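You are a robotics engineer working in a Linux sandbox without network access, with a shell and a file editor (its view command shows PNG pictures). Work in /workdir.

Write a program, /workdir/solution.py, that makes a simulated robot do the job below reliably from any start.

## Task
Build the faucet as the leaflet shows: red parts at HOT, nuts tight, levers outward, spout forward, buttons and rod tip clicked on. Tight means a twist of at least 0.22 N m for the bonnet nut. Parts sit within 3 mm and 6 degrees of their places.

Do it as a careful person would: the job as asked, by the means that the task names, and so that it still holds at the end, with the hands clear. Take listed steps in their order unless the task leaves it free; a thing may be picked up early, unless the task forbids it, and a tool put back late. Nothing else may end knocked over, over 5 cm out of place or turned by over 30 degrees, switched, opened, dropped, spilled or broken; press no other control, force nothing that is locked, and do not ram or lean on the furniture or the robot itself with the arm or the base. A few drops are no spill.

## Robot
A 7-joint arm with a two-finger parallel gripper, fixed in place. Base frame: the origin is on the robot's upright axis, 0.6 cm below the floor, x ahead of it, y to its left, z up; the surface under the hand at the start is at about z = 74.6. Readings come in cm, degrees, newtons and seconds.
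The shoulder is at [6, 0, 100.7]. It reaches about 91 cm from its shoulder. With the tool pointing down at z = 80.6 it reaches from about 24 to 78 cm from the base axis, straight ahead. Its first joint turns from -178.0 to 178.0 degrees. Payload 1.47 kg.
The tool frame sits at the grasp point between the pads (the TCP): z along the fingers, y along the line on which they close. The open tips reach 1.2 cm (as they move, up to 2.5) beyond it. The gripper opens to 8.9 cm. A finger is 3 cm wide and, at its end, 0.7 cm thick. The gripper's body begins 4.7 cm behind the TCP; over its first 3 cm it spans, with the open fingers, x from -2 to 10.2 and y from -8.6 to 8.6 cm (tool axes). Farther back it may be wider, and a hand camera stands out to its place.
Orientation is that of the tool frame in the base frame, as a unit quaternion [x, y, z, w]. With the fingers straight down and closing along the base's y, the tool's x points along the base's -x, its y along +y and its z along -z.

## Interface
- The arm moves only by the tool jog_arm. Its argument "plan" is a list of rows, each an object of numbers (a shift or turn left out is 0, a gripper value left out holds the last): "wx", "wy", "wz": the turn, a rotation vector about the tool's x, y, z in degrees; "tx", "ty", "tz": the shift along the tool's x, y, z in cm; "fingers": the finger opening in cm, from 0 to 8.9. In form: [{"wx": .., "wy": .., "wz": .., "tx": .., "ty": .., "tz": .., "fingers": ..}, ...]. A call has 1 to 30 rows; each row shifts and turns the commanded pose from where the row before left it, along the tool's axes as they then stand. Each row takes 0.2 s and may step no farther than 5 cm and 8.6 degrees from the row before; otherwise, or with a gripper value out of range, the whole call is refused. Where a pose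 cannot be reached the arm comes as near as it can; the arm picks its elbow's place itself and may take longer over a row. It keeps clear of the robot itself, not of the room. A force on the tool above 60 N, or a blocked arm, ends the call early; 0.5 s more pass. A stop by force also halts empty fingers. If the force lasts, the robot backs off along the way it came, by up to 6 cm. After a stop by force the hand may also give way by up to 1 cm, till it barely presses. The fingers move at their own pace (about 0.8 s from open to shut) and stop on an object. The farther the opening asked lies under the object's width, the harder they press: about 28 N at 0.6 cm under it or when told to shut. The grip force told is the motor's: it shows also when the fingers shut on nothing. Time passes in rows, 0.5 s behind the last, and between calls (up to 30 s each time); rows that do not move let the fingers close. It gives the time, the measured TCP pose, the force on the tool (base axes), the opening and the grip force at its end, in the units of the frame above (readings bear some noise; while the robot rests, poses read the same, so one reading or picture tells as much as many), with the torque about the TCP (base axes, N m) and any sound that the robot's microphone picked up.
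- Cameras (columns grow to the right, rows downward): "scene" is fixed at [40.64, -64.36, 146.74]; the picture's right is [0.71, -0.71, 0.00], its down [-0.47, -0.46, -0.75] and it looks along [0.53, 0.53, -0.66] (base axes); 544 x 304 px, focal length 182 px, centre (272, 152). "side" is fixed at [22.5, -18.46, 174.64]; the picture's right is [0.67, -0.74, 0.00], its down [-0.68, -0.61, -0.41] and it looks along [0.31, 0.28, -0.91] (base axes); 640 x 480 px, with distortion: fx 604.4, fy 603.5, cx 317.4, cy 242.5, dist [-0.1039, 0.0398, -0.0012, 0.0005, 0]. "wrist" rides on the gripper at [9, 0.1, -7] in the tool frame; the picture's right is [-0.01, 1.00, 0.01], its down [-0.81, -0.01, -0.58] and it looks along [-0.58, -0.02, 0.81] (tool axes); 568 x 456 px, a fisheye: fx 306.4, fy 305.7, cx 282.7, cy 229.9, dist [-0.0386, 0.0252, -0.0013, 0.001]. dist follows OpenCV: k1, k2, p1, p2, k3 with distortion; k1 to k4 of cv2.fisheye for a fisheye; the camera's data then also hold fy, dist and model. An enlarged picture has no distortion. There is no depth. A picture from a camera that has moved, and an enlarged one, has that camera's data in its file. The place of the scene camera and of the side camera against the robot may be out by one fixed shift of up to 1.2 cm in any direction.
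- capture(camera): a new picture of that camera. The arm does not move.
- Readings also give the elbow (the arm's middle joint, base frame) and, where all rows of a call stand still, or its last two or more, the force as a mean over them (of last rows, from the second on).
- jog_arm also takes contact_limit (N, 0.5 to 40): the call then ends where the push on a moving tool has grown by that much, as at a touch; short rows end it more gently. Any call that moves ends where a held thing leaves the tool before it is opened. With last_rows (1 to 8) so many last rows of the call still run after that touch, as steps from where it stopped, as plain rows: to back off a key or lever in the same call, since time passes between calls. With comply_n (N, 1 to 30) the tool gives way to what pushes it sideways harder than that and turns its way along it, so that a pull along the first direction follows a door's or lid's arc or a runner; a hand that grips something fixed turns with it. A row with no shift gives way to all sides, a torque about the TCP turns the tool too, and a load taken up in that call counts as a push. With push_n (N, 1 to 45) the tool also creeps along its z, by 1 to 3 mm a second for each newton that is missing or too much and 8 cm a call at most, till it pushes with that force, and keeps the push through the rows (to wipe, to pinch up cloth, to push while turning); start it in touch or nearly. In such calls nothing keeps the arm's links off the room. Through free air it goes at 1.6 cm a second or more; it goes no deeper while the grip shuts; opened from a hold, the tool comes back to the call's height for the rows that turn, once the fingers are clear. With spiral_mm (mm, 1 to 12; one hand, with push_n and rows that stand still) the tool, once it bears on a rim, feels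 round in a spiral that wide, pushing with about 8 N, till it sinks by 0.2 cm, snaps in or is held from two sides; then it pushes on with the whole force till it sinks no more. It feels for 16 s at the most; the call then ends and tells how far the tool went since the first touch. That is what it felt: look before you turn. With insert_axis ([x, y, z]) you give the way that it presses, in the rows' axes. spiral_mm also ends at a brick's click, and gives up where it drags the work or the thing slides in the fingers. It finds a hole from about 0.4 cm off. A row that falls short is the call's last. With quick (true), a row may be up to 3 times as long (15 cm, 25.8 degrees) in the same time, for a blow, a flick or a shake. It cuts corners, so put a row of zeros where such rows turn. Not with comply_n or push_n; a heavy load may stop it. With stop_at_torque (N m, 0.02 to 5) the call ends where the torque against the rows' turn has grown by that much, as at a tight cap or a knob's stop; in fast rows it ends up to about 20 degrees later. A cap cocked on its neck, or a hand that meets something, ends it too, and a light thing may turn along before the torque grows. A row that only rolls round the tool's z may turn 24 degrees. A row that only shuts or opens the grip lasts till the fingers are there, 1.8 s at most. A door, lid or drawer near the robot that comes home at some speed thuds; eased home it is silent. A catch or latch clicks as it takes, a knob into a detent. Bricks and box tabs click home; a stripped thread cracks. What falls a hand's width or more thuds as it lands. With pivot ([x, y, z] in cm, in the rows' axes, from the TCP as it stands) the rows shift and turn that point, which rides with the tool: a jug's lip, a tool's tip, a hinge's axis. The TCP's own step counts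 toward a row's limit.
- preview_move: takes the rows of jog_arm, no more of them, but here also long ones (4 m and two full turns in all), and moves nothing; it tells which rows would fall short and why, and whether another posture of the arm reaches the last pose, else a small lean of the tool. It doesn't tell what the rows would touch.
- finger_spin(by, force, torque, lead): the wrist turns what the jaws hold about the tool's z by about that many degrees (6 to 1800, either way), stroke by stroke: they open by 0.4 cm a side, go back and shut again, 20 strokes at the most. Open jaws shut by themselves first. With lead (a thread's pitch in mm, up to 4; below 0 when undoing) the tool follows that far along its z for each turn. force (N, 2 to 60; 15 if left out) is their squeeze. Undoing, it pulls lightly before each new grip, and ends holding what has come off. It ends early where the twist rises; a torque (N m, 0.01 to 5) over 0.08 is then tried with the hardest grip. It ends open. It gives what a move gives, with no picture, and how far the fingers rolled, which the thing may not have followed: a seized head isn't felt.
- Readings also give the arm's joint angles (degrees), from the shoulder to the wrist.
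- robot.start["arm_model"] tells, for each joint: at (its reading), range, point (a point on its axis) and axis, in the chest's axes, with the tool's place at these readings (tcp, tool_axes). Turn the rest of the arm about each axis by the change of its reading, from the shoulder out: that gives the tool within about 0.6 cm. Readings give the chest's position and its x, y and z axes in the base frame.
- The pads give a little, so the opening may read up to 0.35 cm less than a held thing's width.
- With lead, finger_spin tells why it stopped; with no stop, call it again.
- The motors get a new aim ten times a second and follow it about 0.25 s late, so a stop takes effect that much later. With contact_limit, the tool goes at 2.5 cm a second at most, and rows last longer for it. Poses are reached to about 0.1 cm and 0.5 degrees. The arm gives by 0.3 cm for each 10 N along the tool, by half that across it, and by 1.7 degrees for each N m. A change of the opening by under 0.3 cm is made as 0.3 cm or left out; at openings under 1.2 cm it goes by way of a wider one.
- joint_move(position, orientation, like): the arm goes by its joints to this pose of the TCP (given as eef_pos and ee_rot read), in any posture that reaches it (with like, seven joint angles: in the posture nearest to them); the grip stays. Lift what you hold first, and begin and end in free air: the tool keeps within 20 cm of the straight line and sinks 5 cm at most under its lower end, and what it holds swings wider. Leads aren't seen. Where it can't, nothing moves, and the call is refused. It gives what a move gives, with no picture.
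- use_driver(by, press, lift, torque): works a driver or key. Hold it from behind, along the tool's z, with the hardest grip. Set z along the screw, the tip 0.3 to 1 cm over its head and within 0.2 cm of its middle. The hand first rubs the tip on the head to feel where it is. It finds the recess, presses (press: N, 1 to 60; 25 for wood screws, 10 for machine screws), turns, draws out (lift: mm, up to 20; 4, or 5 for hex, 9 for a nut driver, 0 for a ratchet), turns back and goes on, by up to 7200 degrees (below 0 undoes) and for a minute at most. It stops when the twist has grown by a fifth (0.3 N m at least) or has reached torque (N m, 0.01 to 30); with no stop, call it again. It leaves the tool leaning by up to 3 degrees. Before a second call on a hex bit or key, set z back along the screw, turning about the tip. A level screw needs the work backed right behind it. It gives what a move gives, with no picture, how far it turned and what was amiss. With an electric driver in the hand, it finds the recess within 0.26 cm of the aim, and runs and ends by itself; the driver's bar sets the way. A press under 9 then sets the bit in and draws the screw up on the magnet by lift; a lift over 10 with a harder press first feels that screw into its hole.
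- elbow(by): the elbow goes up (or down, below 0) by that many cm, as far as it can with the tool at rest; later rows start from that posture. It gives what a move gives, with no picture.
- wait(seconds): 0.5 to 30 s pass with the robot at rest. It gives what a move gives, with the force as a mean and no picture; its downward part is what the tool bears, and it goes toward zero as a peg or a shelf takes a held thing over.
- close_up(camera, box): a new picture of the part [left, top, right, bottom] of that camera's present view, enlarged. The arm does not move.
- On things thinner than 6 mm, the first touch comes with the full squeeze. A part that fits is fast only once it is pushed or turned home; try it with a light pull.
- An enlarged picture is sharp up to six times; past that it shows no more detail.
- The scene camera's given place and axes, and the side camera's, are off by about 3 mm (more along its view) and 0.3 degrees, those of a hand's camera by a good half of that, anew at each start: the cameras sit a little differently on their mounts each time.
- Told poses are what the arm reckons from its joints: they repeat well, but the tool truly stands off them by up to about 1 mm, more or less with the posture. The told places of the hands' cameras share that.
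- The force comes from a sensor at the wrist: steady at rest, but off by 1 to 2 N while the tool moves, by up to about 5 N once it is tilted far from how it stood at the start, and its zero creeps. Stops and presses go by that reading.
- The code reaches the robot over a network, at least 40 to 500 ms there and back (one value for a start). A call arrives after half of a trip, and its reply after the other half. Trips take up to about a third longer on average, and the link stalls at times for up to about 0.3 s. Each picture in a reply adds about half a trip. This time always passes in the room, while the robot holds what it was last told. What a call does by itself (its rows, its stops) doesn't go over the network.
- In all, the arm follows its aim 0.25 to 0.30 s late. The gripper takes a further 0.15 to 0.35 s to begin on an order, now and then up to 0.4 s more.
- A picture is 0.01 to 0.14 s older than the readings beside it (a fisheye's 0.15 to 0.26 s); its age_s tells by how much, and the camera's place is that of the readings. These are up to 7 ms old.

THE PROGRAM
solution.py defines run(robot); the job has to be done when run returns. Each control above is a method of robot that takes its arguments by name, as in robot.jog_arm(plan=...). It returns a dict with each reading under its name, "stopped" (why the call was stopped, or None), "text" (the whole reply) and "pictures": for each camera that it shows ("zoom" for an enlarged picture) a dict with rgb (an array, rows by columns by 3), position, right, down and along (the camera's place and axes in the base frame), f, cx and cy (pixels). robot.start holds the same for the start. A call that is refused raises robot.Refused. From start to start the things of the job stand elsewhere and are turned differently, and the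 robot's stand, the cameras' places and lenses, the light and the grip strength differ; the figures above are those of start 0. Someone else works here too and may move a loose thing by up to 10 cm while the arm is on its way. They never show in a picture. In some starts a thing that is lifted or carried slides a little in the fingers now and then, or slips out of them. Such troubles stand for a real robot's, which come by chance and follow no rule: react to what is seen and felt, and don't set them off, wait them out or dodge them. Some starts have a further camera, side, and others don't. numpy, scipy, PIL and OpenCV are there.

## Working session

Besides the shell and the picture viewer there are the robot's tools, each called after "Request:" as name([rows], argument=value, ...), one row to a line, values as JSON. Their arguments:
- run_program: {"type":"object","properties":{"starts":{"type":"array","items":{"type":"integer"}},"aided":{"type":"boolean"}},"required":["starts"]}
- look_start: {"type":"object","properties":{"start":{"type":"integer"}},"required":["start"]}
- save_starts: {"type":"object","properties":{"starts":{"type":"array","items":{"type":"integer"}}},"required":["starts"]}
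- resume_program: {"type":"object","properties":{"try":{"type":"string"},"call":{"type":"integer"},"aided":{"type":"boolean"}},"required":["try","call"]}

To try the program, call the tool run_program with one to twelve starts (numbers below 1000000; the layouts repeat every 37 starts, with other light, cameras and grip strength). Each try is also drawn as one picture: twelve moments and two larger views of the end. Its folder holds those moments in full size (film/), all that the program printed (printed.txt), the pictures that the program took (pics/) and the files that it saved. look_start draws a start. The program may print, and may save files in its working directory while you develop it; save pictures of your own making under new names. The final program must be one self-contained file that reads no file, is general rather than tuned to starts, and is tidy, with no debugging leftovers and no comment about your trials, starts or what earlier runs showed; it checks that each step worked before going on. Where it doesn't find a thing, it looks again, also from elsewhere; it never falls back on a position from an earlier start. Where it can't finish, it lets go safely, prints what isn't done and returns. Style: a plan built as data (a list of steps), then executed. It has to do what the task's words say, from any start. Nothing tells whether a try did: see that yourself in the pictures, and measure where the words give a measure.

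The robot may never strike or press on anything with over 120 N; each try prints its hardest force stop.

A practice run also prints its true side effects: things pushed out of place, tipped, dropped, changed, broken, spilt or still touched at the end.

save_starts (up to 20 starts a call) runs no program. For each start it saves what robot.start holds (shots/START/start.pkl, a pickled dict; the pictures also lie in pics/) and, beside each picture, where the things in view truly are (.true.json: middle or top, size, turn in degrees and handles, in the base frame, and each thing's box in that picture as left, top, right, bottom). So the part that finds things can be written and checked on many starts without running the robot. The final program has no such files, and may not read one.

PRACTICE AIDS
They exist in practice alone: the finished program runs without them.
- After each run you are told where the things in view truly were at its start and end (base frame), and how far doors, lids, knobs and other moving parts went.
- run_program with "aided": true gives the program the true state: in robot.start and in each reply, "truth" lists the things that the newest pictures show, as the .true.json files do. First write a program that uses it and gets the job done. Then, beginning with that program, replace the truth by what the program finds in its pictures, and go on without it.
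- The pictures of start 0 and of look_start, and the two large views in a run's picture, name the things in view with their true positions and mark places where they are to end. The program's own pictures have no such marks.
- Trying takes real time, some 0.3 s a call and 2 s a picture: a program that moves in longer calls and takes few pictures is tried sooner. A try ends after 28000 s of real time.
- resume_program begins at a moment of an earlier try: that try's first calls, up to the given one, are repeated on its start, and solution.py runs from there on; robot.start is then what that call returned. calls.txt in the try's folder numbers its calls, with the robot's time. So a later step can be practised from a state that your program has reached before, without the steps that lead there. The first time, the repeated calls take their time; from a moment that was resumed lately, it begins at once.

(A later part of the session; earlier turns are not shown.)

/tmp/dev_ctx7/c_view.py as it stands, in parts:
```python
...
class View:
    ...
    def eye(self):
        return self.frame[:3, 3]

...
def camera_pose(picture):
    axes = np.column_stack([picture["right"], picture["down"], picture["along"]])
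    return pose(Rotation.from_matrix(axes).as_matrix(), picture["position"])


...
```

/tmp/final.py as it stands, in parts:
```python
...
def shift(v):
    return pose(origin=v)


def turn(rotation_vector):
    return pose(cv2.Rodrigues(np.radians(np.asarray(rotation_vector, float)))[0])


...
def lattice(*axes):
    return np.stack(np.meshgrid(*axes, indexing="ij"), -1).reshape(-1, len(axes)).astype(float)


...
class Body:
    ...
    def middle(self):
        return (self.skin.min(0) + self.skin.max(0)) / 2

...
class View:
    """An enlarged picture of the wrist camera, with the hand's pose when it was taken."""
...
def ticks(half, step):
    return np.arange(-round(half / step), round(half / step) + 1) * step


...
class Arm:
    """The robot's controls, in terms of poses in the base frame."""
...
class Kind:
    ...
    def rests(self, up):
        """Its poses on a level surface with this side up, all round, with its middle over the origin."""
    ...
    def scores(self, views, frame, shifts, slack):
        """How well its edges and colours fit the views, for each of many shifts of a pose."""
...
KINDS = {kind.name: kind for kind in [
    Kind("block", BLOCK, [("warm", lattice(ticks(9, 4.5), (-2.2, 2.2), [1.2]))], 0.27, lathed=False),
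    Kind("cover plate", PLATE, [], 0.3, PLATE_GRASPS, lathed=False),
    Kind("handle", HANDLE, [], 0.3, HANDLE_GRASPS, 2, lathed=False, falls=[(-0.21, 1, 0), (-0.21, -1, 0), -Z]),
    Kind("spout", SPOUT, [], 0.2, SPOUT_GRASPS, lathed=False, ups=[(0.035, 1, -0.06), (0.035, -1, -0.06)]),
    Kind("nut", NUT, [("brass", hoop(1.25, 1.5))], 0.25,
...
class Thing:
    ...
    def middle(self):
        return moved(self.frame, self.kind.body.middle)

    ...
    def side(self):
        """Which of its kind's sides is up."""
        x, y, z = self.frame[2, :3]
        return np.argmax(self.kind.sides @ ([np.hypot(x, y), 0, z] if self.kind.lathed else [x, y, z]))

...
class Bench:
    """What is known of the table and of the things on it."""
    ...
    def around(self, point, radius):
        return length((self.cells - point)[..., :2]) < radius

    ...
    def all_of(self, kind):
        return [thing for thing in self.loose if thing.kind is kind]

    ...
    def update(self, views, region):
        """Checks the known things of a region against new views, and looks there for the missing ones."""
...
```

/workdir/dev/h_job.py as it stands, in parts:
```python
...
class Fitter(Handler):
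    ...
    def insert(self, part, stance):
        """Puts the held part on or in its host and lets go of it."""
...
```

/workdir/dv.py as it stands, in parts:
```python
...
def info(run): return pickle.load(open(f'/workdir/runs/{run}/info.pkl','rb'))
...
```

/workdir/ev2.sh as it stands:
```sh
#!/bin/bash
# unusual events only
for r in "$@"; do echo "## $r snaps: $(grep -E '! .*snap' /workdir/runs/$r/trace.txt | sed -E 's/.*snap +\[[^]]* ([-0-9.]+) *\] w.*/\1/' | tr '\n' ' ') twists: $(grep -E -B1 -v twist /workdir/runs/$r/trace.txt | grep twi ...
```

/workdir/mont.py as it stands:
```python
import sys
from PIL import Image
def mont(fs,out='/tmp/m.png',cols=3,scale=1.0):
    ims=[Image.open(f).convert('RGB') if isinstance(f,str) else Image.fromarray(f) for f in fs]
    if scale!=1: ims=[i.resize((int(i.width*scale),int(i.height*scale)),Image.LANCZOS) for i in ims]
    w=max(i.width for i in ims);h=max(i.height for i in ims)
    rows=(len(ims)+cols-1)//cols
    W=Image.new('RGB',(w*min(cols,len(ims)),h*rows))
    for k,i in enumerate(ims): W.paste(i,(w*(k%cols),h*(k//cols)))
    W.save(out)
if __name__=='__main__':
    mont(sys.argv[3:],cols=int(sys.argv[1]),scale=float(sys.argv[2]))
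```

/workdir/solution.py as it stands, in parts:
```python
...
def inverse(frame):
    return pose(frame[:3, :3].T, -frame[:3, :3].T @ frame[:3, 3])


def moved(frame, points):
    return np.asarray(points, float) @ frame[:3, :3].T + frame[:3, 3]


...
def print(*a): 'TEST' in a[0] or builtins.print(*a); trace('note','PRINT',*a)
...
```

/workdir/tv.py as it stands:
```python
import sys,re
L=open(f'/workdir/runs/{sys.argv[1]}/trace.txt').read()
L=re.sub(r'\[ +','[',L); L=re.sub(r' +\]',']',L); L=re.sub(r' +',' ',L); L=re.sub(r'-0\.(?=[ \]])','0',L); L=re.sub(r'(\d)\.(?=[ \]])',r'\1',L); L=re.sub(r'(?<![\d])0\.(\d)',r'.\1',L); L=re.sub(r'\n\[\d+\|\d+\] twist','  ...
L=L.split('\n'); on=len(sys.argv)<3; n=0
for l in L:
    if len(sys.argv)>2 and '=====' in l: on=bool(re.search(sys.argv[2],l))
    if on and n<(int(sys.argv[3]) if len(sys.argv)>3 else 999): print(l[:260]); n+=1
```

```bash
cd /workdir; ./ev2.sh 049_start{111,113,114,115,116,118,120} | cut -c1-115
```

```text
## 049_start111 snaps: 16.2 21.5 19.9  twists: 0.31 0.26 
## 049_start113 snaps: 17.7 22.9 25.4  twists: 0.41 0.35 
[144] spiral left -.07 at[.06 5.13 7.58] F[0 -1 9]
## 049_start114 snaps: 27.5 17.8 14.  twists: 0.27 0.36 
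[115] spiral left .12 at[.15 .34 2.82] F[-3 1 19]
[147] ! joint_move the held thing left the tool; the commanded pose is now the [.3 .3 -.2] w .0 before [0 .2 -.2] [
[147] P COLD button: the part slipped out of the fingers
[158] spiral left -.09 at[-.01 -5.04 7.56] F[-2 1 11]
## 049_start115 snaps: 20.1 24. 29.3  twists: 0.37 0.35 
[67] ! jog_arm stopped in row 4: the held thing left the tool; the commande [.3 .2 -.6] w .0 before [.6 .15 -.4] [0
[67] P HOT bonnet nut: the part slipped out of the fingers
## 049_start116 snaps: 36. 25.1 32.  twists: 0.40 0.37 
## 049_start118 snaps: 20.8 25.8 24.3  twists: 0.28 0.26 
[36] spiral left .31 at[.09 -.01 .31] F[-4 -4 13]
[44] P HOT seat: the seat is no longer where it was
## 049_start120 snaps: 18.3 25.6 28.3  twists: 0.34 0.62 
[44] P COLD seat: the seat is no longer where it was
```

```bash
cd /workdir && ./final.sh && grep -nE "#" solution.py | grep -v -- "-----" | cut -c1-150; grep -nE "open\(|pickle|truth|import |print\(" solution.py | cut -c1-130; python3 -c "
import importlib.util as u
s=u.spec_from_file_location('s','solution.py'); m=u.module_from_spec(s); s.loader.exec_module(m); print([x.title for x in m.PLAN])"; cp solution.py /tmp/final_v1.py
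```

```text
2209 lines; long: [] False trailing [] blank3 0
local edges {'gap'}
local skin {'gap'}
undefined set() once []
97:# Each solid tells which points lie inside it, which edges a picture taken from an eye point
98:# may show (as points and tangents), and gives points on its skin.
321:# A part's frame has its origin under its axis, with z up as it is fitted. The faucet's frame has
322:# its origin on the deck under the spout post, with x to the back.
743:                # The wrist may bend up past straight only for a long reach, with the hand in the arm's plane.
1064:# frame: the tool's pose in the thing's frame; firm: whether it is good enough to fit the thing.
1121:            # A strip of shadow looks like a lying rod, but runs on past its ends.
1168:# Large things are looked for first; the kinds of one group may be taken for each other.
1258:        self.last_seen = {}     # for each kind, where a thing of it went missing
1259:        self.upset = {kind for kind in KINDS.values() if kind.body is CARTRIDGE}    # may have fallen over
1260:        self.doubted = []       # the things that the fingers did not find where they seemed to be
1261:        self.balked = []        # the tool poses in which taking hold went wrong
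1262:        self.rod_way = Z        # where the rod's top is taken to point; its two ends look alike
1630:                # The pads only get past the middle of so thin a thing with the fingertips on the table.
1660:        # One picture tells little of depth, so a plain slide downward is preferred to one aside or to a tilt.
1865:# place: the fitted part's pose in the faucet's frame, with HOT at +y; entry: its height when it meets
1866:# its host; release: the height at which it is let go; push: the force that the fingers put it on
1867:# with; host: the kind that it is centred on, if not the posts; finish: what is done to it then.
5:from collections import namedtuple
6:from functools import cached_property, lru_cache
7:from itertools import product
9:import cv2
10:import numpy as np
11:from scipy.spatial import cKDTree
12:from scipy.spatial.transform import Rotation
1845:                print(f"while backing off: {setback}")
2092:        print(f"{tip.title}: it does not catch on this end of the rod")
2177:                print(f"{part.title}: {setback}")
2203:        print(f"Stopped: {trouble}.")
2207:        print(f"The hand may not be clear: {setback}.")
2208:    print(f"Not done: {'; '.join(step.title for step in to_do)}." if to_do else "The faucet is built.")
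['find the faucet and its parts', 'fit the cover plate', 'fit the HOT seat', 'fit the COLD seat', 'fit the HOT cartridge', 'fit the COLD cartridge', 'fit the HOT bonnet nut', 'fit the COLD bonnet nut', 'fit the lift rod', 'fit the rod tip', 'fit the spout ring', 'fit the spout', 'fit the HOT handle', 'fit the COLD handle', 'fit the HOT button', 'fit the COLD button', 'check that the rod tip still stands right', 'check that the spout still stands right', 'check that the HOT handle still stands right', 'check that the COLD handle still stands right']
```

Request:
run_program(starts=[25,26,27,28,29,30])

```text
start 25: the program ran to its end; ended at 1593 s after 1303 calls; force stops 0; side effects: none; picture: runs/050_start25/film.png
truly, at the start (base frame, cm): cover plate middle [32.2, 6.0, 74.0], turned -100.0 degrees; valve seat middle [46.3, 17.9, 73.8], turned -159.0 degrees; hot cartridge middle [36.9, -6.9, 75.5], turned 114.0 degrees; faucet handle middle [52.3, 43.1, 76.2], turned -25.0 degrees; valve seat middle [54.2, 0.3, 73.8], turned 37.0 degrees; cold cartridge middle [55.0, 16.3, 75.5], turned 156.0 degrees; faucet handle middle [60.2, 30.9, 76.2], turned -54.0 degrees; spout ring middle [35.3, -12.7, 73.5], turned -100.0 degrees; spout middle [68.6, -21.7, 74.4], turned -15.0 degrees; lift rod middle [58.5, -22.6, 77.9], turned -50.0 degrees; bonnet nut middle [38.1, 16.7, 73.9], turned -115.0 degrees; hot index button middle [36.2, 29.4, 73.9], turned -53.0 degrees; bonnet nut middle [44.2, -11.4, 73.9], turned 132.0 degrees; cold index button middle [31.5, -11.2, 73.9], turned -132.0 degrees; lift rod tip middle [52.1, -5.2, 74.0], turned -177.0 degrees; parts block middle [57.7, -18.7, 75.0], turned -67.0 degrees
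truly, at the end (base frame, cm): cover plate middle [44.7, 5.2, 77.0], turned -83.0 degrees; valve seat middle [43.4, 10.2, 78.0], turned 124.0 degrees; hot cartridge middle [43.5, 10.2, 81.1], turned 150.0 degrees; faucet handle middle [45.2, -2.5, 81.1], turned -80.0 degrees; valve seat middle [44.7, 0.1, 78.0], turned 38.0 degrees; cold cartridge middle [44.7, 0.1, 81.1], turned 147.0 degrees; faucet handle middle [43.2, 12.8, 81.1], turned 97.0 degrees; spout ring middle [44.1, 5.1, 78.3], turned -38.0 degrees; spout middle [40.1, 4.7, 84.9], turned -84.0 degrees; lift rod middle [46.7, 5.4, 79.7], turned -4.0 degrees; bonnet nut middle [43.5, 10.2, 80.3], turned -176.0 degrees; hot index button middle [43.5, 10.2, 84.4], turned -46.0 degrees; bonnet nut middle [44.7, 0.1, 80.3], turned -177.0 degrees; cold index button middle [44.7, 0.0, 84.4], turned -140.0 degrees; lift rod tip middle [46.7, 5.4, 83.2], turned -169.0 degrees; parts block middle [57.7, -18.7, 75.0], turned -67.0 degrees
The faucet is built.

start 26: the program ran to its end; ended at 1986 s after 1382 calls; force stops 0; side effects: none; picture: runs/050_start26/film.png
truly, at the start (base frame, cm): cover plate middle [24.5, 26.4, 75.9], turned -48.0 degrees; valve seat middle [29.4, 44.1, 75.7], turned 101.0 degrees; hot cartridge middle [46.8, 10.0, 77.4], turned 30.0 degrees; faucet handle middle [37.1, 55.4, 78.2], turned -120.0 degrees; valve seat middle [48.7, 23.5, 75.7], turned 119.0 degrees; cold cartridge middle [64.0, 33.0, 77.4], turned -33.0 degrees; faucet handle middle [42.9, 37.9, 78.2], turned -139.0 degrees; spout ring middle [60.6, 9.6, 75.4], turned 18.0 degrees; spout middle [69.8, 17.1, 76.3], turned 38.0 degrees; lift rod middle [57.1, 26.5, 79.8], turned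 -40.0 degrees; bonnet nut middle [22.1, 50.4, 75.8], turned -5.0 degrees; hot index button middle [13.8, 45.8, 75.8], turned 42.0 degrees; bonnet nut middle [36.1, 64.2, 75.8], turned -115.0 degrees; cold index button middle [42.7, 14.7, 75.8], turned -152.0 degrees; lift rod tip middle [40.8, 3.5, 75.9], turned -124.0 degrees; parts block middle [58.2, 29.0, 76.9], turned -70.0 degrees
truly, at the end (base frame, cm): cover plate middle [40.4, 32.1, 78.9], turned -50.0 degrees; valve seat middle [36.6, 35.5, 79.9], turned 105.0 degrees; hot cartridge middle [36.6, 35.6, 83.0], turned 69.0 degrees; faucet handle middle [35.0, 37.6, 83.0], turned 128.0 degrees; cold cartridge middle [43.1, 27.7, 83.0], turned -23.0 degrees; faucet handle middle [44.8, 25.8, 83.0], turned -48.0 degrees; spout ring middle [39.9, 31.6, 80.3], turned 74.0 degrees; spout middle [36.8, 29.0, 86.8], turned -50.0 degrees; lift rod middle [41.9, 33.3, 81.6], turned -40.0 degrees; bonnet nut middle [36.6, 35.6, 82.2], turned -6.0 degrees; hot index button middle [36.6, 35.6, 86.3], turned 35.0 degrees; bonnet nut middle [43.1, 27.7, 82.2], turned -33.0 degrees; cold index button middle [43.2, 27.6, 86.3], turned -159.0 degrees; lift rod tip middle [41.9, 33.4, 85.1], turned -84.0 degrees; parts block middle [58.2, 29.0, 76.9], turned -70.0 degrees
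HOT button: the part slipped out of the fingers
The faucet is built.

start 27: the program ran to its end; ended at 1622 s after 1334 calls; force stops 0; side effects: none; picture: runs/050_start27/film.png
truly, at the start (base frame, cm): cover plate middle [38.1, 8.0, 74.1], turned -73.0 degrees; valve seat middle [50.1, 31.5, 73.9], turned 91.0 degrees; hot cartridge middle [41.7, -24.6, 75.6], turned -174.0 degrees; faucet handle middle [60.3, 28.5, 76.3], turned 109.0 degrees; valve seat middle [39.6, -8.9, 73.9], turned 66.0 degrees; cold cartridge middle [41.0, -12.0, 75.6], turned -168.0 degrees; faucet handle middle [59.4, 42.1, 76.3], turned -29.0 degrees; spout ring middle [66.2, 10.5, 73.6], turned -72.0 degrees; spout middle [67.8, -32.7, 74.5], turned 60.0 degrees; lift rod middle [64.7, -16.5, 78.0], turned -27.0 degrees; bonnet nut middle [48.5, -18.9, 74.0], turned -178.0 degrees; hot index button middle [44.4, -13.7, 74.0], turned 65.0 degrees; bonnet nut middle [36.6, 44.5, 74.0], turned 36.0 degrees; cold index button middle [40.9, 27.1, 74.0], turned -14.0 degrees; lift rod tip middle [31.2, 10.5, 74.1], turned 28.0 degrees
truly, at the end (base frame, cm): cover plate middle [50.6, 11.0, 77.1], turned -84.0 degrees; valve seat middle [49.4, 15.9, 78.1], turned 71.0 degrees; hot cartridge middle [49.4, 15.9, 81.2], turned -124.0 degrees; faucet handle middle [49.2, 18.5, 81.2], turned 95.0 degrees; valve seat middle [50.4, 5.8, 78.1], turned 125.0 degrees; cold cartridge middle [50.4, 5.8, 81.2], turned -147.0 degrees; faucet handle middle [50.6, 3.3, 81.2], turned -84.0 degrees; spout ring middle [50.0, 10.9, 78.4], turned -51.0 degrees; spout middle [45.9, 10.5, 85.0], turned -85.0 degrees; lift rod middle [52.5, 11.1, 79.8], turned -6.0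 degrees; bonnet nut middle [50.4, 5.8, 80.4], turned 142.0 degrees; hot index button middle [49.4, 16.0, 84.5], turned 115.0 degrees; bonnet nut middle [49.4, 15.9, 80.4], turned 6.0 degrees; cold index button middle [50.4, 5.7, 84.5], turned -82.0 degrees; lift rod tip middle [52.5, 11.1, 83.3], turned 93.0 degrees; parts block middle [64.3, -17.0, 75.1], turned -58.0 degrees
The faucet is built.

start 28: the program ran to its end; ended at 1864 s after 1321 calls; force stops 0; side effects: none; picture: runs/050_start28/film.png
truly, at the start (base frame, cm): cover plate middle [22.4, 40.6, 75.1], turned -44.0 degrees; valve seat middle [17.0, 58.2, 74.9], turned -50.0 degrees; hot cartridge middle [54.8, 3.3, 76.5], turned 39.0 degrees; faucet handle middle [40.6, 60.3, 77.3], turned -163.0 degrees; valve seat middle [49.6, 10.8, 74.9], turned 11.0 degrees; cold cartridge middle [57.6, 44.4, 76.5], turned 172.0 degrees; faucet handle middle [37.4, 69.6, 77.3], turned 38.0 degrees; spout ring middle [12.1, 53.2, 74.6], turned 151.0 degrees; spout middle [72.7, 6.4, 75.5], turned 4.0 degrees; lift rod middle [67.0, 26.8, 79.0], turned -120.0 degrees; bonnet nut middle [41.5, 17.7, 75.0], turned 85.0 degrees; hot index button middle [31.9, 50.2, 75.0], turned 23.0 degrees; bonnet nut middle [48.8, 26.2, 75.0], turned -89.0 degrees; cold index button middle [39.9, 13.7, 75.0], turned 22.0 degrees; lift rod tip middle [39.8, 53.7, 75.1], turned 117.0 degrees
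truly, at the end (base frame, cm): cover plate middle [41.6, 38.9, 78.1], turned -51.0 degrees; valve seat middle [37.9, 42.4, 79.1], turned -81.0 degrees; hot cartridge middle [37.9, 42.5, 82.2], turned 92.0 degrees; faucet handle middle [36.3, 44.4, 82.2], turned 130.0 degrees; valve seat middle [44.4, 34.5, 79.1], turned 32.0 degrees; cold cartridge middle [44.4, 34.5, 82.2], turned 165.0 degrees; faucet handle middle [46.0, 32.5, 82.2], turned -51.0 degrees; spout ring middle [41.1, 38.5, 79.4], turned 131.0 degrees; spout middle [38.0, 35.9, 85.9], turned -51.0 degrees; lift rod middle [43.1, 40.1, 80.8], turned -111.0 degrees; bonnet nut middle [44.3, 34.5, 81.4], turned 120.0 degrees; hot index button middle [37.9, 42.5, 85.5], turned -163.0 degrees; bonnet nut middle [37.9, 42.4, 81.4], turned -9.0 degrees; cold index button middle [44.4, 34.5, 85.5], turned 1.0 degrees; lift rod tip middle [43.2, 40.1, 84.3], turned 66.0 degrees; parts block middle [65.4, 31.4, 76.0], turned -80.0 degrees
The faucet is built.

start 29: the program ran to its end; ended at 1673 s after 1279 calls; force stops 0; side effects: none; picture: runs/050_start29/film.png
truly, at the start (base frame, cm): cover plate middle [23.3, 28.1, 74.6], turned -9.0 degrees; valve seat middle [19.3, 39.2, 74.4], turned 1.0 degrees; hot cartridge middle [36.4, 44.5, 76.1], turned 45.0 degrees; faucet handle middle [8.9, 42.2, 76.9], turned -15.0 degrees; valve seat middle [10.3, 57.2, 74.4], turned 80.0 degrees; cold cartridge middle [45.2, 20.4, 76.1], turned -144.0 degrees; faucet handle middle [2.6, 63.6, 76.9], turned -127.0 degrees; spout ring middle [49.2, 12.0, 74.1], turned -170.0 degrees; spout middle [62.9, 25.9, 75.5], turned 3.0 degrees; lift rod middle [61.7, 34.2, 78.5], turned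 7.0 degrees; bonnet nut middle [47.3, 24.9, 74.5], turned -56.0 degrees; hot index button middle [5.1, 52.1, 74.5], turned -39.0 degrees; bonnet nut middle [36.4, 22.5, 74.5], turned 125.0 degrees; cold index button middle [19.3, 64.3, 74.5], turned -58.0 degrees; lift rod tip middle [37.2, 31.1, 74.6], turned -96.0 degrees; parts block middle [61.4, 37.9, 75.6], turned -46.0 degrees
truly, at the end (base frame, cm): cover plate middle [29.1, 42.4, 77.6], turned -45.0 degrees; valve seat middle [25.0, 45.5, 78.6], turned -39.0 degrees; hot cartridge middle [25.0, 45.6, 81.7], turned 60.0 degrees; faucet handle middle [23.2, 47.3, 81.7], turned 136.0 degrees; valve seat middle [32.3, 38.4, 78.6], turned 49.0 degrees; cold cartridge middle [32.3, 38.4, 81.7], turned -113.0 degrees; faucet handle middle [34.1, 36.6, 81.7], turned -45.0 degrees; spout ring middle [28.6, 41.9, 79.0], turned -140.0 degrees; spout middle [25.8, 39.0, 85.5], turned -44.0 degrees; lift rod middle [30.4, 43.8, 80.3], turned 22.0 degrees; bonnet nut middle [32.3, 38.3, 80.9], turned -10.0 degrees; hot index button middle [25.0, 45.6, 85.0], turned -53.0 degrees; bonnet nut middle [25.0, 45.5, 80.9], turned 170.0 degrees; cold index button middle [32.3, 38.3, 85.0], turned -118.0 degrees; lift rod tip middle [30.4, 43.8, 83.8], turned 10.0 degrees; parts block middle [61.5, 37.9, 75.6], turned -46.0 degrees
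The faucet is built.

start 30: the program ran to its end; ended at 1952 s after 1492 calls; force stops 0; side effects: none; picture: runs/050_start30/film.png
truly, at the start (base frame, cm): cover plate middle [12.1, 39.8, 74.5], turned -19.0 degrees; valve seat middle [45.1, 9.8, 74.3], turned -166.0 degrees; hot cartridge middle [68.1, 31.7, 76.0], turned -147.0 degrees; faucet handle middle [40.0, 52.7, 76.8], turned -84.0 degrees; valve seat middle [38.6, 45.0, 74.3], turned -140.0 degrees; cold cartridge middle [61.0, 39.9, 76.0], turned -14.0 degrees; faucet handle middle [2.5, 67.4, 76.8], turned 8.0 degrees; spout ring middle [48.7, 27.9, 74.1], turned -155.0 degrees; spout middle [63.8, 16.0, 75.4], turned 102.0 degrees; lift rod middle [63.4, 20.9, 78.4], turned 140.0 degrees; bonnet nut middle [40.9, 27.5, 74.4], turned -76.0 degrees; hot index button middle [28.3, 64.2, 74.4], turned -141.0 degrees; bonnet nut middle [40.3, 22.4, 74.4], turned 31.0 degrees; cold index button middle [28.1, 23.7, 74.4], turned 72.0 degrees; lift rod tip middle [23.6, 55.1, 74.5], turned 101.0 degrees; parts block middle [60.1, 25.1, 75.5], turned -65.0 degrees
truly, at the end (base frame, cm): cover plate middle [33.6, 40.0, 77.5], turned -44.0 degrees; hot cartridge middle [29.5, 43.1, 81.6], turned -116.0 degrees; faucet handle middle [27.7, 45.0, 81.7], turned 136.0 degrees; valve seat middle [29.5, 43.1, 78.5], turned -131.0 degrees; cold cartridge middle [36.8, 36.0, 81.6], turned 1.0 degrees; faucet handle middle [38.6, 34.2, 81.6], turned -44.0 degrees; spout ring middle [33.1, 39.5, 78.9], turned -139.0 degrees; spout middle [30.3, 36.6, 85.4], turned -45.0 degrees; lift rod middle [35.0, 41.4, 80.2], turned 171.0 degrees; bonnet nut middle [29.5, 43.1, 80.8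], turned 69.0 degrees; hot index button middle [29.4, 43.2, 85.1], turned -156.0 degrees; bonnet nut middle [36.8, 35.9, 80.8], turned 78.0 degrees; cold index button middle [36.8, 36.0, 85.0], turned 56.0 degrees; lift rod tip middle [35.0, 41.4, 83.7], turned 116.0 degrees; parts block middle [60.1, 25.1, 75.5], turned -65.0 degrees
HOT handle: the part slipped out of the fingers
HOT handle: it has slid too far in the fingers
The faucet is built.
```

```bash
cd /workdir; ls runs/050_start26 runs/050_start26/film; ls runs/050_start26/pics | grep png | tr '\n' ' ' | cut -c1-900; echo; ls runs/050_start30/pics | grep -c png; grep -c close_up runs/050_start26/calls.txt
```

```text
runs/050_start26:
calls.txt
film
film.png
pics
printed.txt
solution.py

runs/050_start26/film:
00_0s.png
01_52s.png
02_96s.png
03_183s.png
04_285s.png
05_437s.png
06_666s.png
07_885s.png
08_1125s.png
09_1383s.png
10_1702s.png
11_1986s.png
000_scene.png 000_side.png 000_wrist.png 006_zoom.png 011_zoom.png 017_zoom.png 022_zoom.png 027_zoom.png 030_zoom.png 034_zoom.png 039_zoom.png 044_zoom.png 050_zoom.png 056_zoom.png 063_zoom.png 069_zoom.png 073_zoom.png 079_zoom.png 085_zoom.png 090_zoom.png 096_zoom.png 1003_zoom.png 1005_zoom.png 102_zoom.png 1032_zoom.png 1036_zoom.png 1041_zoom.png 1045_zoom.png 1051_zoom.png 1058_zoom.png 1078_zoom.png 107_zoom.png 1080_zoom.png 1107_zoom.png 1111_zoom.png 1117_zoom.png 1121_zoom.png 1127_zoom.png 112_zoom.png 1133_zoom.png 1152_zoom.png 1154_zoom.png 1182_zoom.png 1186_zoom.png 118_zoom.png 1191_zoom.png 1195_zoom.png 1201_zoom.png 1205_zoom.png 1216_zoom.png 1220_zoom.png 1225_zoom.png 1230_zoom.png 1235_zoom.png 1240_zoom.png 1244_zoom.png 124_zoom.png 1250_zoom.png 1253_zoom.png 1266_zoom.png 1268_zoom.png 1290_zoom.png 1294_zoom.png 130_zoom.png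 1319_zoom.png 1323_zoom.png 1

189
175
```

```bash
cd /workdir && ./py - <<'E'
import glob
from mont import mont
fs=[]
for s in (26,30):
    P=sorted(glob.glob(f'runs/050_start{s}/pics/*_zoom.png'),key=lambda p:int(p.split('/')[-1].split('_')[0]))
    fs+=P[39:55]; print([p.split('/')[-1][:-9] for p in P[39:55]])
mont(fs,cols=8,scale=.27)
E
```

```text
['273', '279', '282', '297', '299', '313', '317', '322', '328', '331', '346', '348', '365', '369', '373', '380']
['272', '277', '281', '287', '291', '309', '311', '327', '333', '337', '345', '348', '382', '384', '414', '418']
```

View /tmp/m.png

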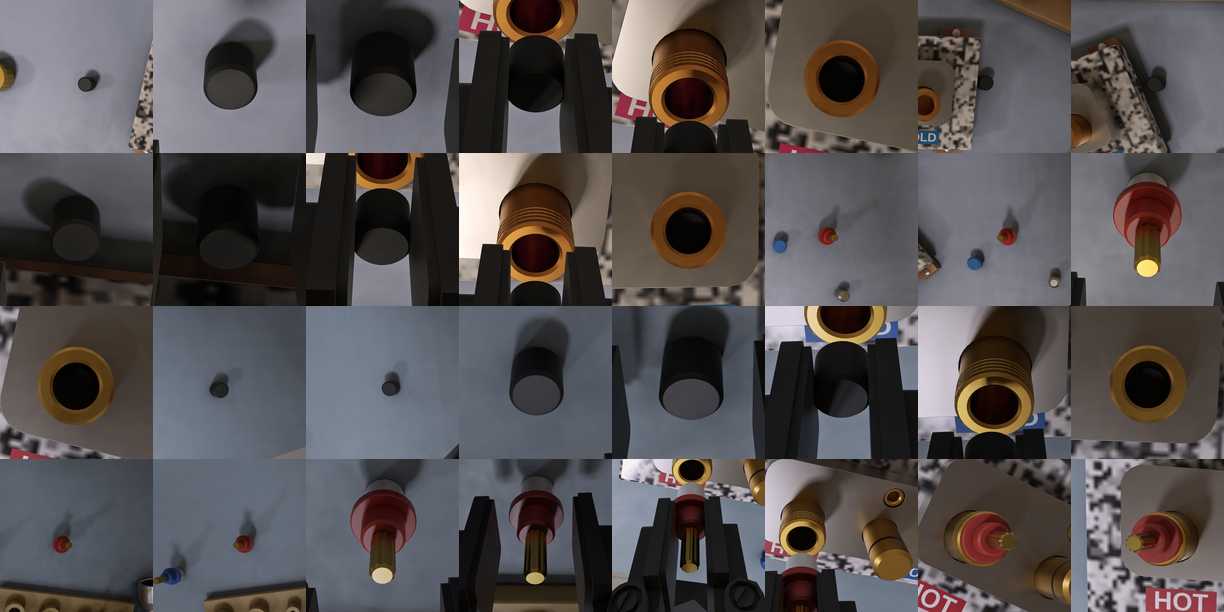

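Request:
run_program(starts=[31,32,33,34,35,36])

```text
start 31: the program ran to its end; ended at 1604 s after 1342 calls; force stops 0; side effects: none; picture: runs/051_start31/film.png
truly, at the start (base frame, cm): cover plate middle [60.3, 11.8, 75.6], turned 1.0 degrees; valve seat middle [30.7, -20.5, 75.4], turned -165.0 degrees; hot cartridge middle [55.9, -13.8, 77.1], turned 26.0 degrees; faucet handle middle [31.7, 11.5, 77.9], turned 37.0 degrees; valve seat middle [27.4, -6.3, 75.4], turned 33.0 degrees; cold cartridge middle [60.5, -21.1, 77.1], turned -163.0 degrees; faucet handle middle [60.4, 23.8, 77.9], turned -52.0 degrees; spout ring middle [63.0, -7.9, 75.2], turned 86.0 degrees; spout middle [66.6, -41.5, 76.1], turned -54.0 degrees; lift rod middle [49.6, -37.0, 79.5], turned -15.0 degrees; bonnet nut middle [43.6, 9.6, 75.5], turned -5.0 degrees; hot index button middle [39.1, 19.2, 75.5], turned -22.0 degrees; bonnet nut middle [35.6, -20.7, 75.5], turned -46.0 degrees; cold index button middle [42.1, -34.1, 75.5], turned 45.0 degrees; lift rod tip middle [36.6, -26.0, 75.6], turned -142.0 degrees
truly, at the end (base frame, cm): cover plate middle [44.9, -9.4, 78.6], turned -93.0 degrees; valve seat middle [43.9, -14.5, 79.6], turned -145.0 degrees; hot cartridge middle [44.4, -4.3, 82.8], turned 37.0 degrees; faucet handle middle [44.6, -1.7, 82.8], turned 87.0 degrees; valve seat middle [44.4, -4.3, 79.6], turned 51.0 degrees; cold cartridge middle [43.9, -14.5, 82.8], turned -165.0 degrees; faucet handle middle [43.8, -17.0, 82.8], turned -93.0 degrees; spout ring middle [44.2, -9.3, 80.0], turned 111.0 degrees; spout middle [40.1, -9.2, 86.5], turned -93.0 degrees; lift rod middle [46.7, -9.5, 81.3], turned 27.0 degrees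; bonnet nut middle [44.4, -4.3, 81.9], turned 12.0 degrees; hot index button middle [44.4, -4.2, 86.1], turned -24.0 degrees; bonnet nut middle [43.9, -14.5, 81.9], turned 100.0 degrees; cold index button middle [43.9, -14.5, 86.1], turned 42.0 degrees; lift rod tip middle [46.7, -9.5, 84.9], turned -131.0 degrees; parts block middle [51.4, -35.8, 76.6], turned -85.0 degrees
HOT seat: the seat is no longer where it was
The faucet is built.

start 32: the program ran to its end; ended at 2117 s after 1498 calls; force stops 0; side effects: none; picture: runs/051_start32/film.png
truly, at the start (base frame, cm): cover plate middle [52.8, 9.6, 75.7], turned -104.0 degrees; valve seat middle [50.5, -12.0, 75.5], turned 175.0 degrees; hot cartridge middle [66.1, -14.5, 77.2], turned -68.0 degrees; faucet handle middle [74.4, 0.9, 77.9], turned -20.0 degrees; valve seat middle [53.6, -3.3, 75.5], turned 75.0 degrees; cold cartridge middle [77.7, 5.3, 77.2], turned 58.0 degrees; faucet handle middle [68.0, 29.0, 77.9], turned -30.0 degrees; spout ring middle [60.6, 33.8, 75.2], turned -78.0 degrees; spout middle [84.1, -30.3, 76.1], turned 63.0 degrees; lift rod middle [74.4, -21.3, 79.6], turned 52.0 degrees; bonnet nut middle [56.5, -28.8, 75.6], turned -14.0 degrees; hot index button middle [51.9, 26.4, 75.6], turned -41.0 degrees; bonnet nut middle [47.7, 16.5, 75.6], turned -135.0 degrees; cold index button middle [56.0, -15.4, 75.6], turned -36.0 degrees; lift rod tip middle [61.6, -15.7, 75.7], turned 66.0 degrees
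truly, at the end (base frame, cm): cover plate middle [64.0, 3.2, 78.7], turned -90.0 degrees; valve seat middle [63.3, -1.8, 79.7], turned 146.0 degrees; hot cartridge middle [63.3, 8.3, 82.8], turned -41.0 degrees; faucet handle middle [63.3, 10.9, 82.8], turned 90.0 degrees; valve seat middle [63.3, 8.4, 79.7], turned 96.0 degrees; cold cartridge middle [63.3, -1.8, 82.8], turned -2.0 degrees; faucet handle middle [63.2, -4.4, 82.8], turned -92.0 degrees; spout ring middle [63.3, 3.2, 80.0], turned -42.0 degrees; spout middle [59.3, 3.3, 86.6], turned -90.0 degrees; lift rod middle [65.9, 3.3, 81.4], turned 66.0 degrees; bonnet nut middle [63.3, -1.8, 82.0], turned 44.0 degrees; hot index button middle [63.3, 8.4, 86.1], turned -41.0 degrees; bonnet nut middle [63.3, 8.4, 82.0], turned -120.0 degrees; cold index button middle [63.3, -1.9, 86.1], turned -66.0 degrees; lift rod tip middle [65.9, 3.3, 84.9], turned 110.0 degrees; parts block middle [75.7, -18.0, 76.7], turned -88.0 degrees
COLD seat: the part slipped out of the fingers
spout: the part slipped out of the fingers
The faucet is built.

start 33: the program ran to its end; ended at 2907 s after 2197 calls; force stops 0; side effects: none; picture: runs/051_start33/film.png
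truly, at the start (base frame, cm): cover plate middle [40.7, 29.3, 75.8], turned -44.0 degrees; valve seat middle [63.2, 10.5, 75.6], turned 35.0 degrees; hot cartridge middle [66.2, 5.8, 77.2], turned -36.0 degrees; faucet handle middle [49.1, 68.1, 78.0], turned 73.0 degrees; valve seat middle [44.5, 46.2, 75.6], turned 76.0 degrees; cold cartridge middle [83.3, 17.8, 75.9], turned 53.0 degrees; faucet handle middle [38.6, 57.0, 78.0], turned 130.0 degrees; spout ring middle [74.2, 37.6, 75.3], turned -143.0 degrees; spout middle [74.3, 3.9, 76.8], turned 121.0 degrees; lift rod middle [69.5, 17.0, 79.7], turned -95.0 degrees; bonnet nut middle [22.9, 52.8, 75.7], turned -57.0 degrees; hot index button middle [31.1, 43.6, 75.7], turned 50.0 degrees; bonnet nut middle [34.7, 49.3, 75.7], turned -66.0 degrees; cold index button middle [58.0, 0.8, 75.7], turned -88.0 degrees; lift rod tip middle [56.2, 20.1, 75.8], turned 57.0 degrees; parts block middle [68.1, 17.0, 76.7], turned -57.0 degrees
truly, at the end (base frame, cm): cover plate middle [54.1, 35.6, 78.8], turned -50.0 degrees; valve seat middle [56.9, 31.2, 79.8], turned 66.0 degrees; hot cartridge middle [50.4, 39.1, 82.9], turned 4.0 degrees; faucet handle middle [58.5, 29.2, 82.9], turned -51.0 degrees; valve seat middle [50.4, 39.0, 79.8], turned 30.0 degrees; cold cartridge middle [56.9, 31.2, 82.9], turned 78.0 degrees; faucet handle middle [48.8, 41.1, 82.9], turned 130.0 degrees; spout ring middle [53.7, 35.2, 80.1], turned -138.0 degrees; spout middle [50.6, 32.5, 86.6], turned -50.0 degrees; lift rod middle [55.7, 36.8, 81.5], turned -70.0 degrees; bonnet nut middle [56.9, 31.2, 82.1], turned 161.0 degrees; hot index button middle [50.4, 39.2, 86.3], turned 59.0 degrees; bonnet nut middle [50.4,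 39.1, 82.1], turned -61.0 degrees; cold index button middle [56.9, 31.1, 86.3], turned -78.0 degrees; lift rod tip middle [55.7, 36.8, 85.0], turned 112.0 degrees; parts block middle [68.0, 17.0, 76.7], turned -58.0 degrees
COLD bonnet nut: the part slipped out of the fingers
COLD bonnet nut: the part slipped out of the fingers
COLD bonnet nut: the nut can't be taken in a way that fits
COLD bonnet nut: it does not go on
spout: the part slipped out of the fingers
The faucet is built.

start 34: the program ran to its end; ended at 2089 s after 1365 calls; force stops 0; side effects: none; picture: runs/051_start34/film.png
truly, at the start (base frame, cm): cover plate middle [27.6, 30.5, 74.0], turned -79.0 degrees; valve seat middle [49.9, 30.2, 73.8], turned 16.0 degrees; hot cartridge middle [57.1, 41.5, 75.5], turned 48.0 degrees; faucet handle middle [46.2, 57.5, 76.3], turned 159.0 degrees; valve seat middle [23.3, 59.4, 73.8], turned 18.0 degrees; cold cartridge middle [66.1, 34.3, 76.7], turned 54.0 degrees; faucet handle middle [15.6, 68.1, 76.3], turned 93.0 degrees; spout ring middle [59.2, 38.2, 73.6], turned 159.0 degrees; spout middle [60.4, 25.4, 74.8], turned 84.0 degrees; lift rod middle [71.0, 28.2, 77.9], turned -132.0 degrees; bonnet nut middle [45.3, 22.2, 74.0], turned 115.0 degrees; hot index button middle [40.8, 11.0, 73.9], turned -21.0 degrees; bonnet nut middle [31.3, 49.8, 74.0], turned 111.0 degrees; cold index button middle [17.4, 44.8, 73.9], turned 56.0 degrees; lift rod tip middle [50.2, 10.3, 74.1], turned -167.0 degrees
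truly, at the end (base frame, cm): cover plate middle [39.8, 38.9, 77.0], turned -47.0 degrees; valve seat middle [35.8, 42.1, 78.0], turned 112.0 degrees; hot cartridge middle [35.8, 42.2, 81.2], turned 61.0 degrees; faucet handle middle [34.1, 44.0, 81.1], turned 132.0 degrees; valve seat middle [42.7, 34.6, 78.0], turned -14.0 degrees; cold cartridge middle [42.7, 34.6, 81.2], turned 67.0 degrees; faucet handle middle [44.5, 32.8, 81.2], turned -47.0 degrees; spout ring middle [39.3, 38.4, 78.4], turned -154.0 degrees; spout middle [36.3, 35.6, 84.9], turned -48.0 degrees; lift rod middle [41.2, 40.1, 79.7], turned -122.0 degrees; bonnet nut middle [42.7, 34.6, 80.3], turned 156.0 degrees; hot index button middle [35.8, 42.2, 84.5], turned 38.0 degrees; bonnet nut middle [35.8, 42.1, 80.3], turned 62.0 degrees; cold index button middle [42.8, 34.6, 84.5], turned -21.0 degrees; lift rod tip middle [41.2, 40.1, 83.3], turned -155.0 degrees; parts block middle [69.0, 28.1, 75.0], turned -46.0 degrees
The faucet is built.

start 35: the program ran to its end; ended at 1763 s after 1314 calls; force stops 0; side effects: none; picture: runs/051_start35/film.png
truly, at the start (base frame, cm): cover plate middle [31.6, -2.5, 75.7], turned -16.0 degrees; valve seat middle [27.5, 7.1, 75.5], turned -105.0 degrees; hot cartridge middle [43.6, -31.2, 77.2], turned -38.0 degrees; faucet handle middle [57.2, 12.5, 78.0], turned 28.0 degrees; valve seat middle [31.7, -39.2, 75.5], turned -8.0 degrees; cold cartridge middle [60.3, -15.9, 77.2], turned -178.0 degrees; faucet handle middle [37.1, 35.9, 78.0], turned -22.0 degrees; spout ring middle [33.3, -25.5, 75.3], turned -8.0 degrees; spout middle [50.3, -47.9, 76.2], turned 56.0 degrees; lift rod middle [53.6, -33.0, 79.6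], turned 144.0 degrees; bonnet nut middle [43.7, 11.1, 75.7], turned 95.0 degrees; hot index button middle [34.0, -17.3, 75.6], turned 28.0 degrees; bonnet nut middle [37.0, 12.5, 75.7], turned 106.0 degrees; cold index button middle [29.6, -17.0, 75.6], turned 67.0 degrees; lift rod tip middle [55.6, -5.0, 75.8], turned 56.0 degrees; parts block middle [55.0, -31.9, 76.7], turned -83.0 degrees
truly, at the end (base frame, cm): cover plate middle [46.0, -4.8, 78.7], turned -89.0 degrees; valve seat middle [45.2, 0.3, 79.7], turned -128.0 degrees; hot cartridge middle [45.3, 0.3, 82.9], turned 10.0 degrees; faucet handle middle [45.2, 2.9, 82.9], turned 91.0 degrees; valve seat middle [45.5, -9.9, 79.7], turned 45.0 degrees; cold cartridge middle [45.5, -9.9, 82.9], turned -180.0 degrees; faucet handle middle [45.5, -12.5, 82.9], turned -89.0 degrees; spout ring middle [45.4, -4.8, 80.1], turned 42.0 degrees; spout middle [41.3, -4.9, 86.6], turned -89.0 degrees; lift rod middle [48.0, -4.8, 81.5], turned 174.0 degrees; bonnet nut middle [45.3, 0.3, 82.0], turned 98.0 degrees; hot index button middle [45.3, 0.3, 86.2], turned 88.0 degrees; bonnet nut middle [45.5, -9.9, 82.0], turned 67.0 degrees; cold index button middle [45.5, -10.0, 86.2], turned 72.0 degrees; lift rod tip middle [48.0, -4.8, 85.0], turned -3.0 degrees; parts block middle [55.0, -31.9, 76.7], turned -83.0 degrees
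The faucet is built.

start 36: the program ran to its end; ended at 2884 s after 2268 calls; force stops 0; side effects: none; picture: runs/051_start36/film.png
truly, at the start (base frame, cm): cover plate middle [51.3, -1.9, 75.6], turned -94.0 degrees; valve seat middle [80.5, 18.2, 75.4], turned 65.0 degrees; hot cartridge middle [71.5, -3.2, 77.1], turned -173.0 degrees; faucet handle middle [74.2, 13.4, 77.9], turned -19.0 degrees; valve seat middle [49.2, -28.4, 75.4], turned 112.0 degrees; cold cartridge middle [68.5, -31.4, 78.3], turned -50.0 degrees; faucet handle middle [84.7, 28.6, 77.9], turned -31.0 degrees; spout ring middle [55.7, -15.6, 75.2], turned 88.0 degrees; spout middle [61.9, -41.0, 76.0], turned 106.0 degrees; lift rod middle [69.0, -34.5, 79.5], turned 39.0 degrees; bonnet nut middle [60.0, 19.0, 75.5], turned -7.0 degrees; hot index button middle [65.6, 26.1, 75.5], turned -69.0 degrees; bonnet nut middle [53.3, -27.2, 75.5], turned -37.0 degrees; cold index button middle [75.1, -8.3, 75.5], turned -44.0 degrees; lift rod tip middle [50.5, -24.2, 75.6], turned -110.0 degrees
truly, at the end (base frame, cm): cover plate middle [64.2, -4.2, 78.6], turned -93.0 degrees; valve seat middle [63.8, 1.0, 79.6], turned 43.0 degrees; hot cartridge middle [63.7, 1.0, 82.7], turned -175.0 degrees; faucet handle middle [63.9, 3.5, 82.7], turned 87.0 degrees; valve seat middle [63.3, -9.3, 79.6], turned 99.0 degrees; cold cartridge middle [63.3, -9.3, 82.7], turned 23.0 degrees; faucet handle middle [63.2, -11.8, 82.7], turned -93.0 degrees; spout ring middle [63.5, -4.2, 80.0], turned -125.0 degrees; spout middle [59.5, -3.9, 86.5], turned -94.0 degrees; lift rod middle [66.1, -4.2, 81.3], turned 67.0 degrees; bonnet nut middle [63.7, 1.0, 81.9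], turned -72.0 degrees; hot index button middle [63.8, 1.0, 86.0], turned -71.0 degrees; bonnet nut middle [63.3, -9.2, 81.9], turned -45.0 degrees; cold index button middle [58.0, -27.6, 75.6], turned -94.0 degrees; lift rod tip middle [66.1, -4.2, 84.8], turned -51.0 degrees; parts block middle [70.2, -32.1, 76.6], turned -80.0 degrees
COLD button: the part slipped out of the fingers
COLD button: the part slipped out of the fingers
COLD button: the blue button is no longer where it was
COLD button: the part slipped out of the fingers
Stopped: no blue button was found.
Not done: fit the COLD button; check that the rod tip still stands right; check that the spout still stands right; check that the HOT handle still stands right; check that the COLD handle still stands right.
```

```bash
cd /workdir && cp /tmp/final_v1.py /workdir/dev/final_v1.txt; cat runs/051_start36/pics/$(ls runs/051_start36/pics | grep json | tail -1) | tr -d ' \n' | cut -c1-400; echo; ./py - <<'E'
import glob,json
from dv import *
from PIL import Image
P=sorted(glob.glob('runs/051_start36/pics/*_zoom.png'),key=lambda p:int(p.split('/')[-1].split('_')[0]))
print(len(P),P[-1])
import os
print([f for f in os.listdir('runs/051_start36/pics') if not f.endswith('png')][:5])
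E
```

```text
{"position":[60.38,-19.51,103.12],"right":[-0.3711,-0.928,-0.034],"down":[-0.9173,0.3607,0.1689],"along":[-0.1444,0.0938,-0.9851],"f":379.0,"cx":46.0,"cy":360.8,"age_s":0.187}

334 runs/051_start36/pics/2340_zoom.png
['1468_zoom.json', '477_zoom.json', '1690_zoom.json', '090_zoom.json', '316_zoom.json']
```

```bash
cd /workdir; cmp solution.py dev/final_v1.txt && echo same; cat > /tmp/t27.py <<'E'
import glob,json
from dv import *
from PIL import Image
def pics(run):
    P=sorted(glob.glob(f'/workdir/runs/{run}/pics/*_zoom.png'),key=lambda p:int(p.split('/')[-1].split('_')[0]))
    return P
def view(p,fix=np.eye(4),w=8.9,mount=None):
    d=json.load(open(p[:-3]+'json')); d['rgb']=np.array(Image.open(p).convert('RGB'))
    return d
if __name__=='__main__':
  P=pics('051_start36'); ims=[]; ks=[]
  for k,p in enumerate(P):
    if k<200: continue
    d=json.load(open(p[:-3]+'json')); q=moved(inverse(camera_pose(d)),[58.0,-27.6,75.6]); u,v=d['f']*q[:2]/q[2]+[d['cx'],d['cy']]
    im=Image.open(p); h=3.5*d['f']/q[2]
    if h<u<im.width-h and h<v<im.height-h: ims.append(np.array(im.convert('RGB').crop((u-h,v-h,u+h,v+h)).resize((150,150),Image.BICUBIC))); ks.append(k)
  print(ks); mont(ims[-24:],cols=8)
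E
./py /tmp/t27.py; sed -n '/^class View/,/def pixels/p' dev/c_view.py | head -60
```

```text
same
[202, 203, 227, 228, 230, 231, 232, 249, 250, 251, 254, 255, 256, 257, 258, 259, 260, 262, 264, 265, 268, 269, 279, 280, 281, 282, 283, 287, 288, 291, 292, 308, 309, 310, 311, 312]
class View:
    """An enlarged picture of the wrist camera, with the hand's pose when it was taken."""

    SECTORS = 12

    def __init__(self, picture, mount_error, tool, opening):
        self.rgb = np.asarray(picture["rgb"], np.uint8)
        self.told = camera_pose(picture)
        self.frame = self.told @ mount_error
        self.f, self.centre = picture["f"], np.array([picture["cx"] - 0.5, picture["cy"] - 0.5])
        self.size = np.array(self.rgb.shape[1::-1])
        self.tool, self.opening = tool, opening
        self._responses = {}

    @property
    def eye(self):
        return self.frame[:3, 3]

    def pixels(self, points, to_camera=None):
```

View /tmp/m.png

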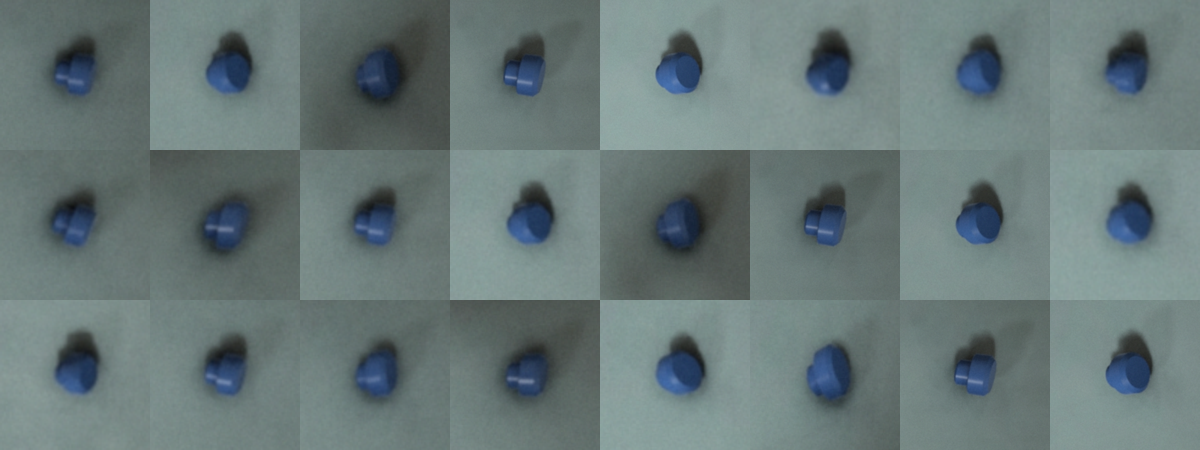

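```bash
cd /workdir && cat > /tmp/t28.py <<'E'
import sys; sys.path.insert(0,'/tmp')
from t27 import *
P=pics('051_start36'); R=info('049_start111'); a=Arm(type('S',(),{'start':R['start']})); mount=a.mount
def V(k):
    d=view(P[k]); return View(d,np.eye(4),camera_pose(d)@inverse(mount),8.9)
F=shift([63.5,-4.2,77.7])@turn(-3*Z); kind=KINDS['blue button']; spot=np.array([58,-27.6,75.6])
for ks in ([254,255,256],[257,258,259],[308,309,310],[311,312]):
    b=Bench(F); loc=moved(inverse(F),b.cells); b.table=(loc[...,0]>-22)&(np.abs(loc[...,1])<65); b.upset.add(kind)
    b.loose=[Thing(k,shift([0,100,0])) for k in KINDS.values() if k is not kind for _ in range(k.count)]
    vs=[V(k) for k in ks]; b.update(vs,b.around(spot,7))
    print(ks,[(t.side.item(),round(float(t.score),2),t.middle.round(1)) for t in b.all_of(kind)])
    vs=[V(k) for k in ks]; out=[]
    for tilt in (0,10,20,30,40):
        up=np.array([np.cos(np.radians(tilt)),0,np.sin(np.radians(tilt))])
        sh=lattice(ticks(1,.1),ticks(1,.1),ticks(.4,.2))
        out.append(round(float(max(kind.scores(vs,shift([58,-27.6,74.7])@r,sh,.1).max() for r in kind.rests(up))),2))
    print('  by tilt',out)
E
./py /tmp/t28.py
```

```text
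[254, 255, 256] []
  by tilt [0.21, 0.24, 0.24, 0.31, 0.27]
[257, 258, 259] [(0, 0.27, array([ 57.9, -27.8,  75.5]))]
  by tilt [0.21, 0.25, 0.3, 0.35, 0.3]
[308, 309, 310] [(0, 0.34, array([ 57.9, -27.9,  75.5]))]
  by tilt [0.23, 0.26, 0.32, 0.35, 0.35]
[311, 312] []
  by tilt [0.23, 0.26, 0.28, 0.36, 0.29]
```

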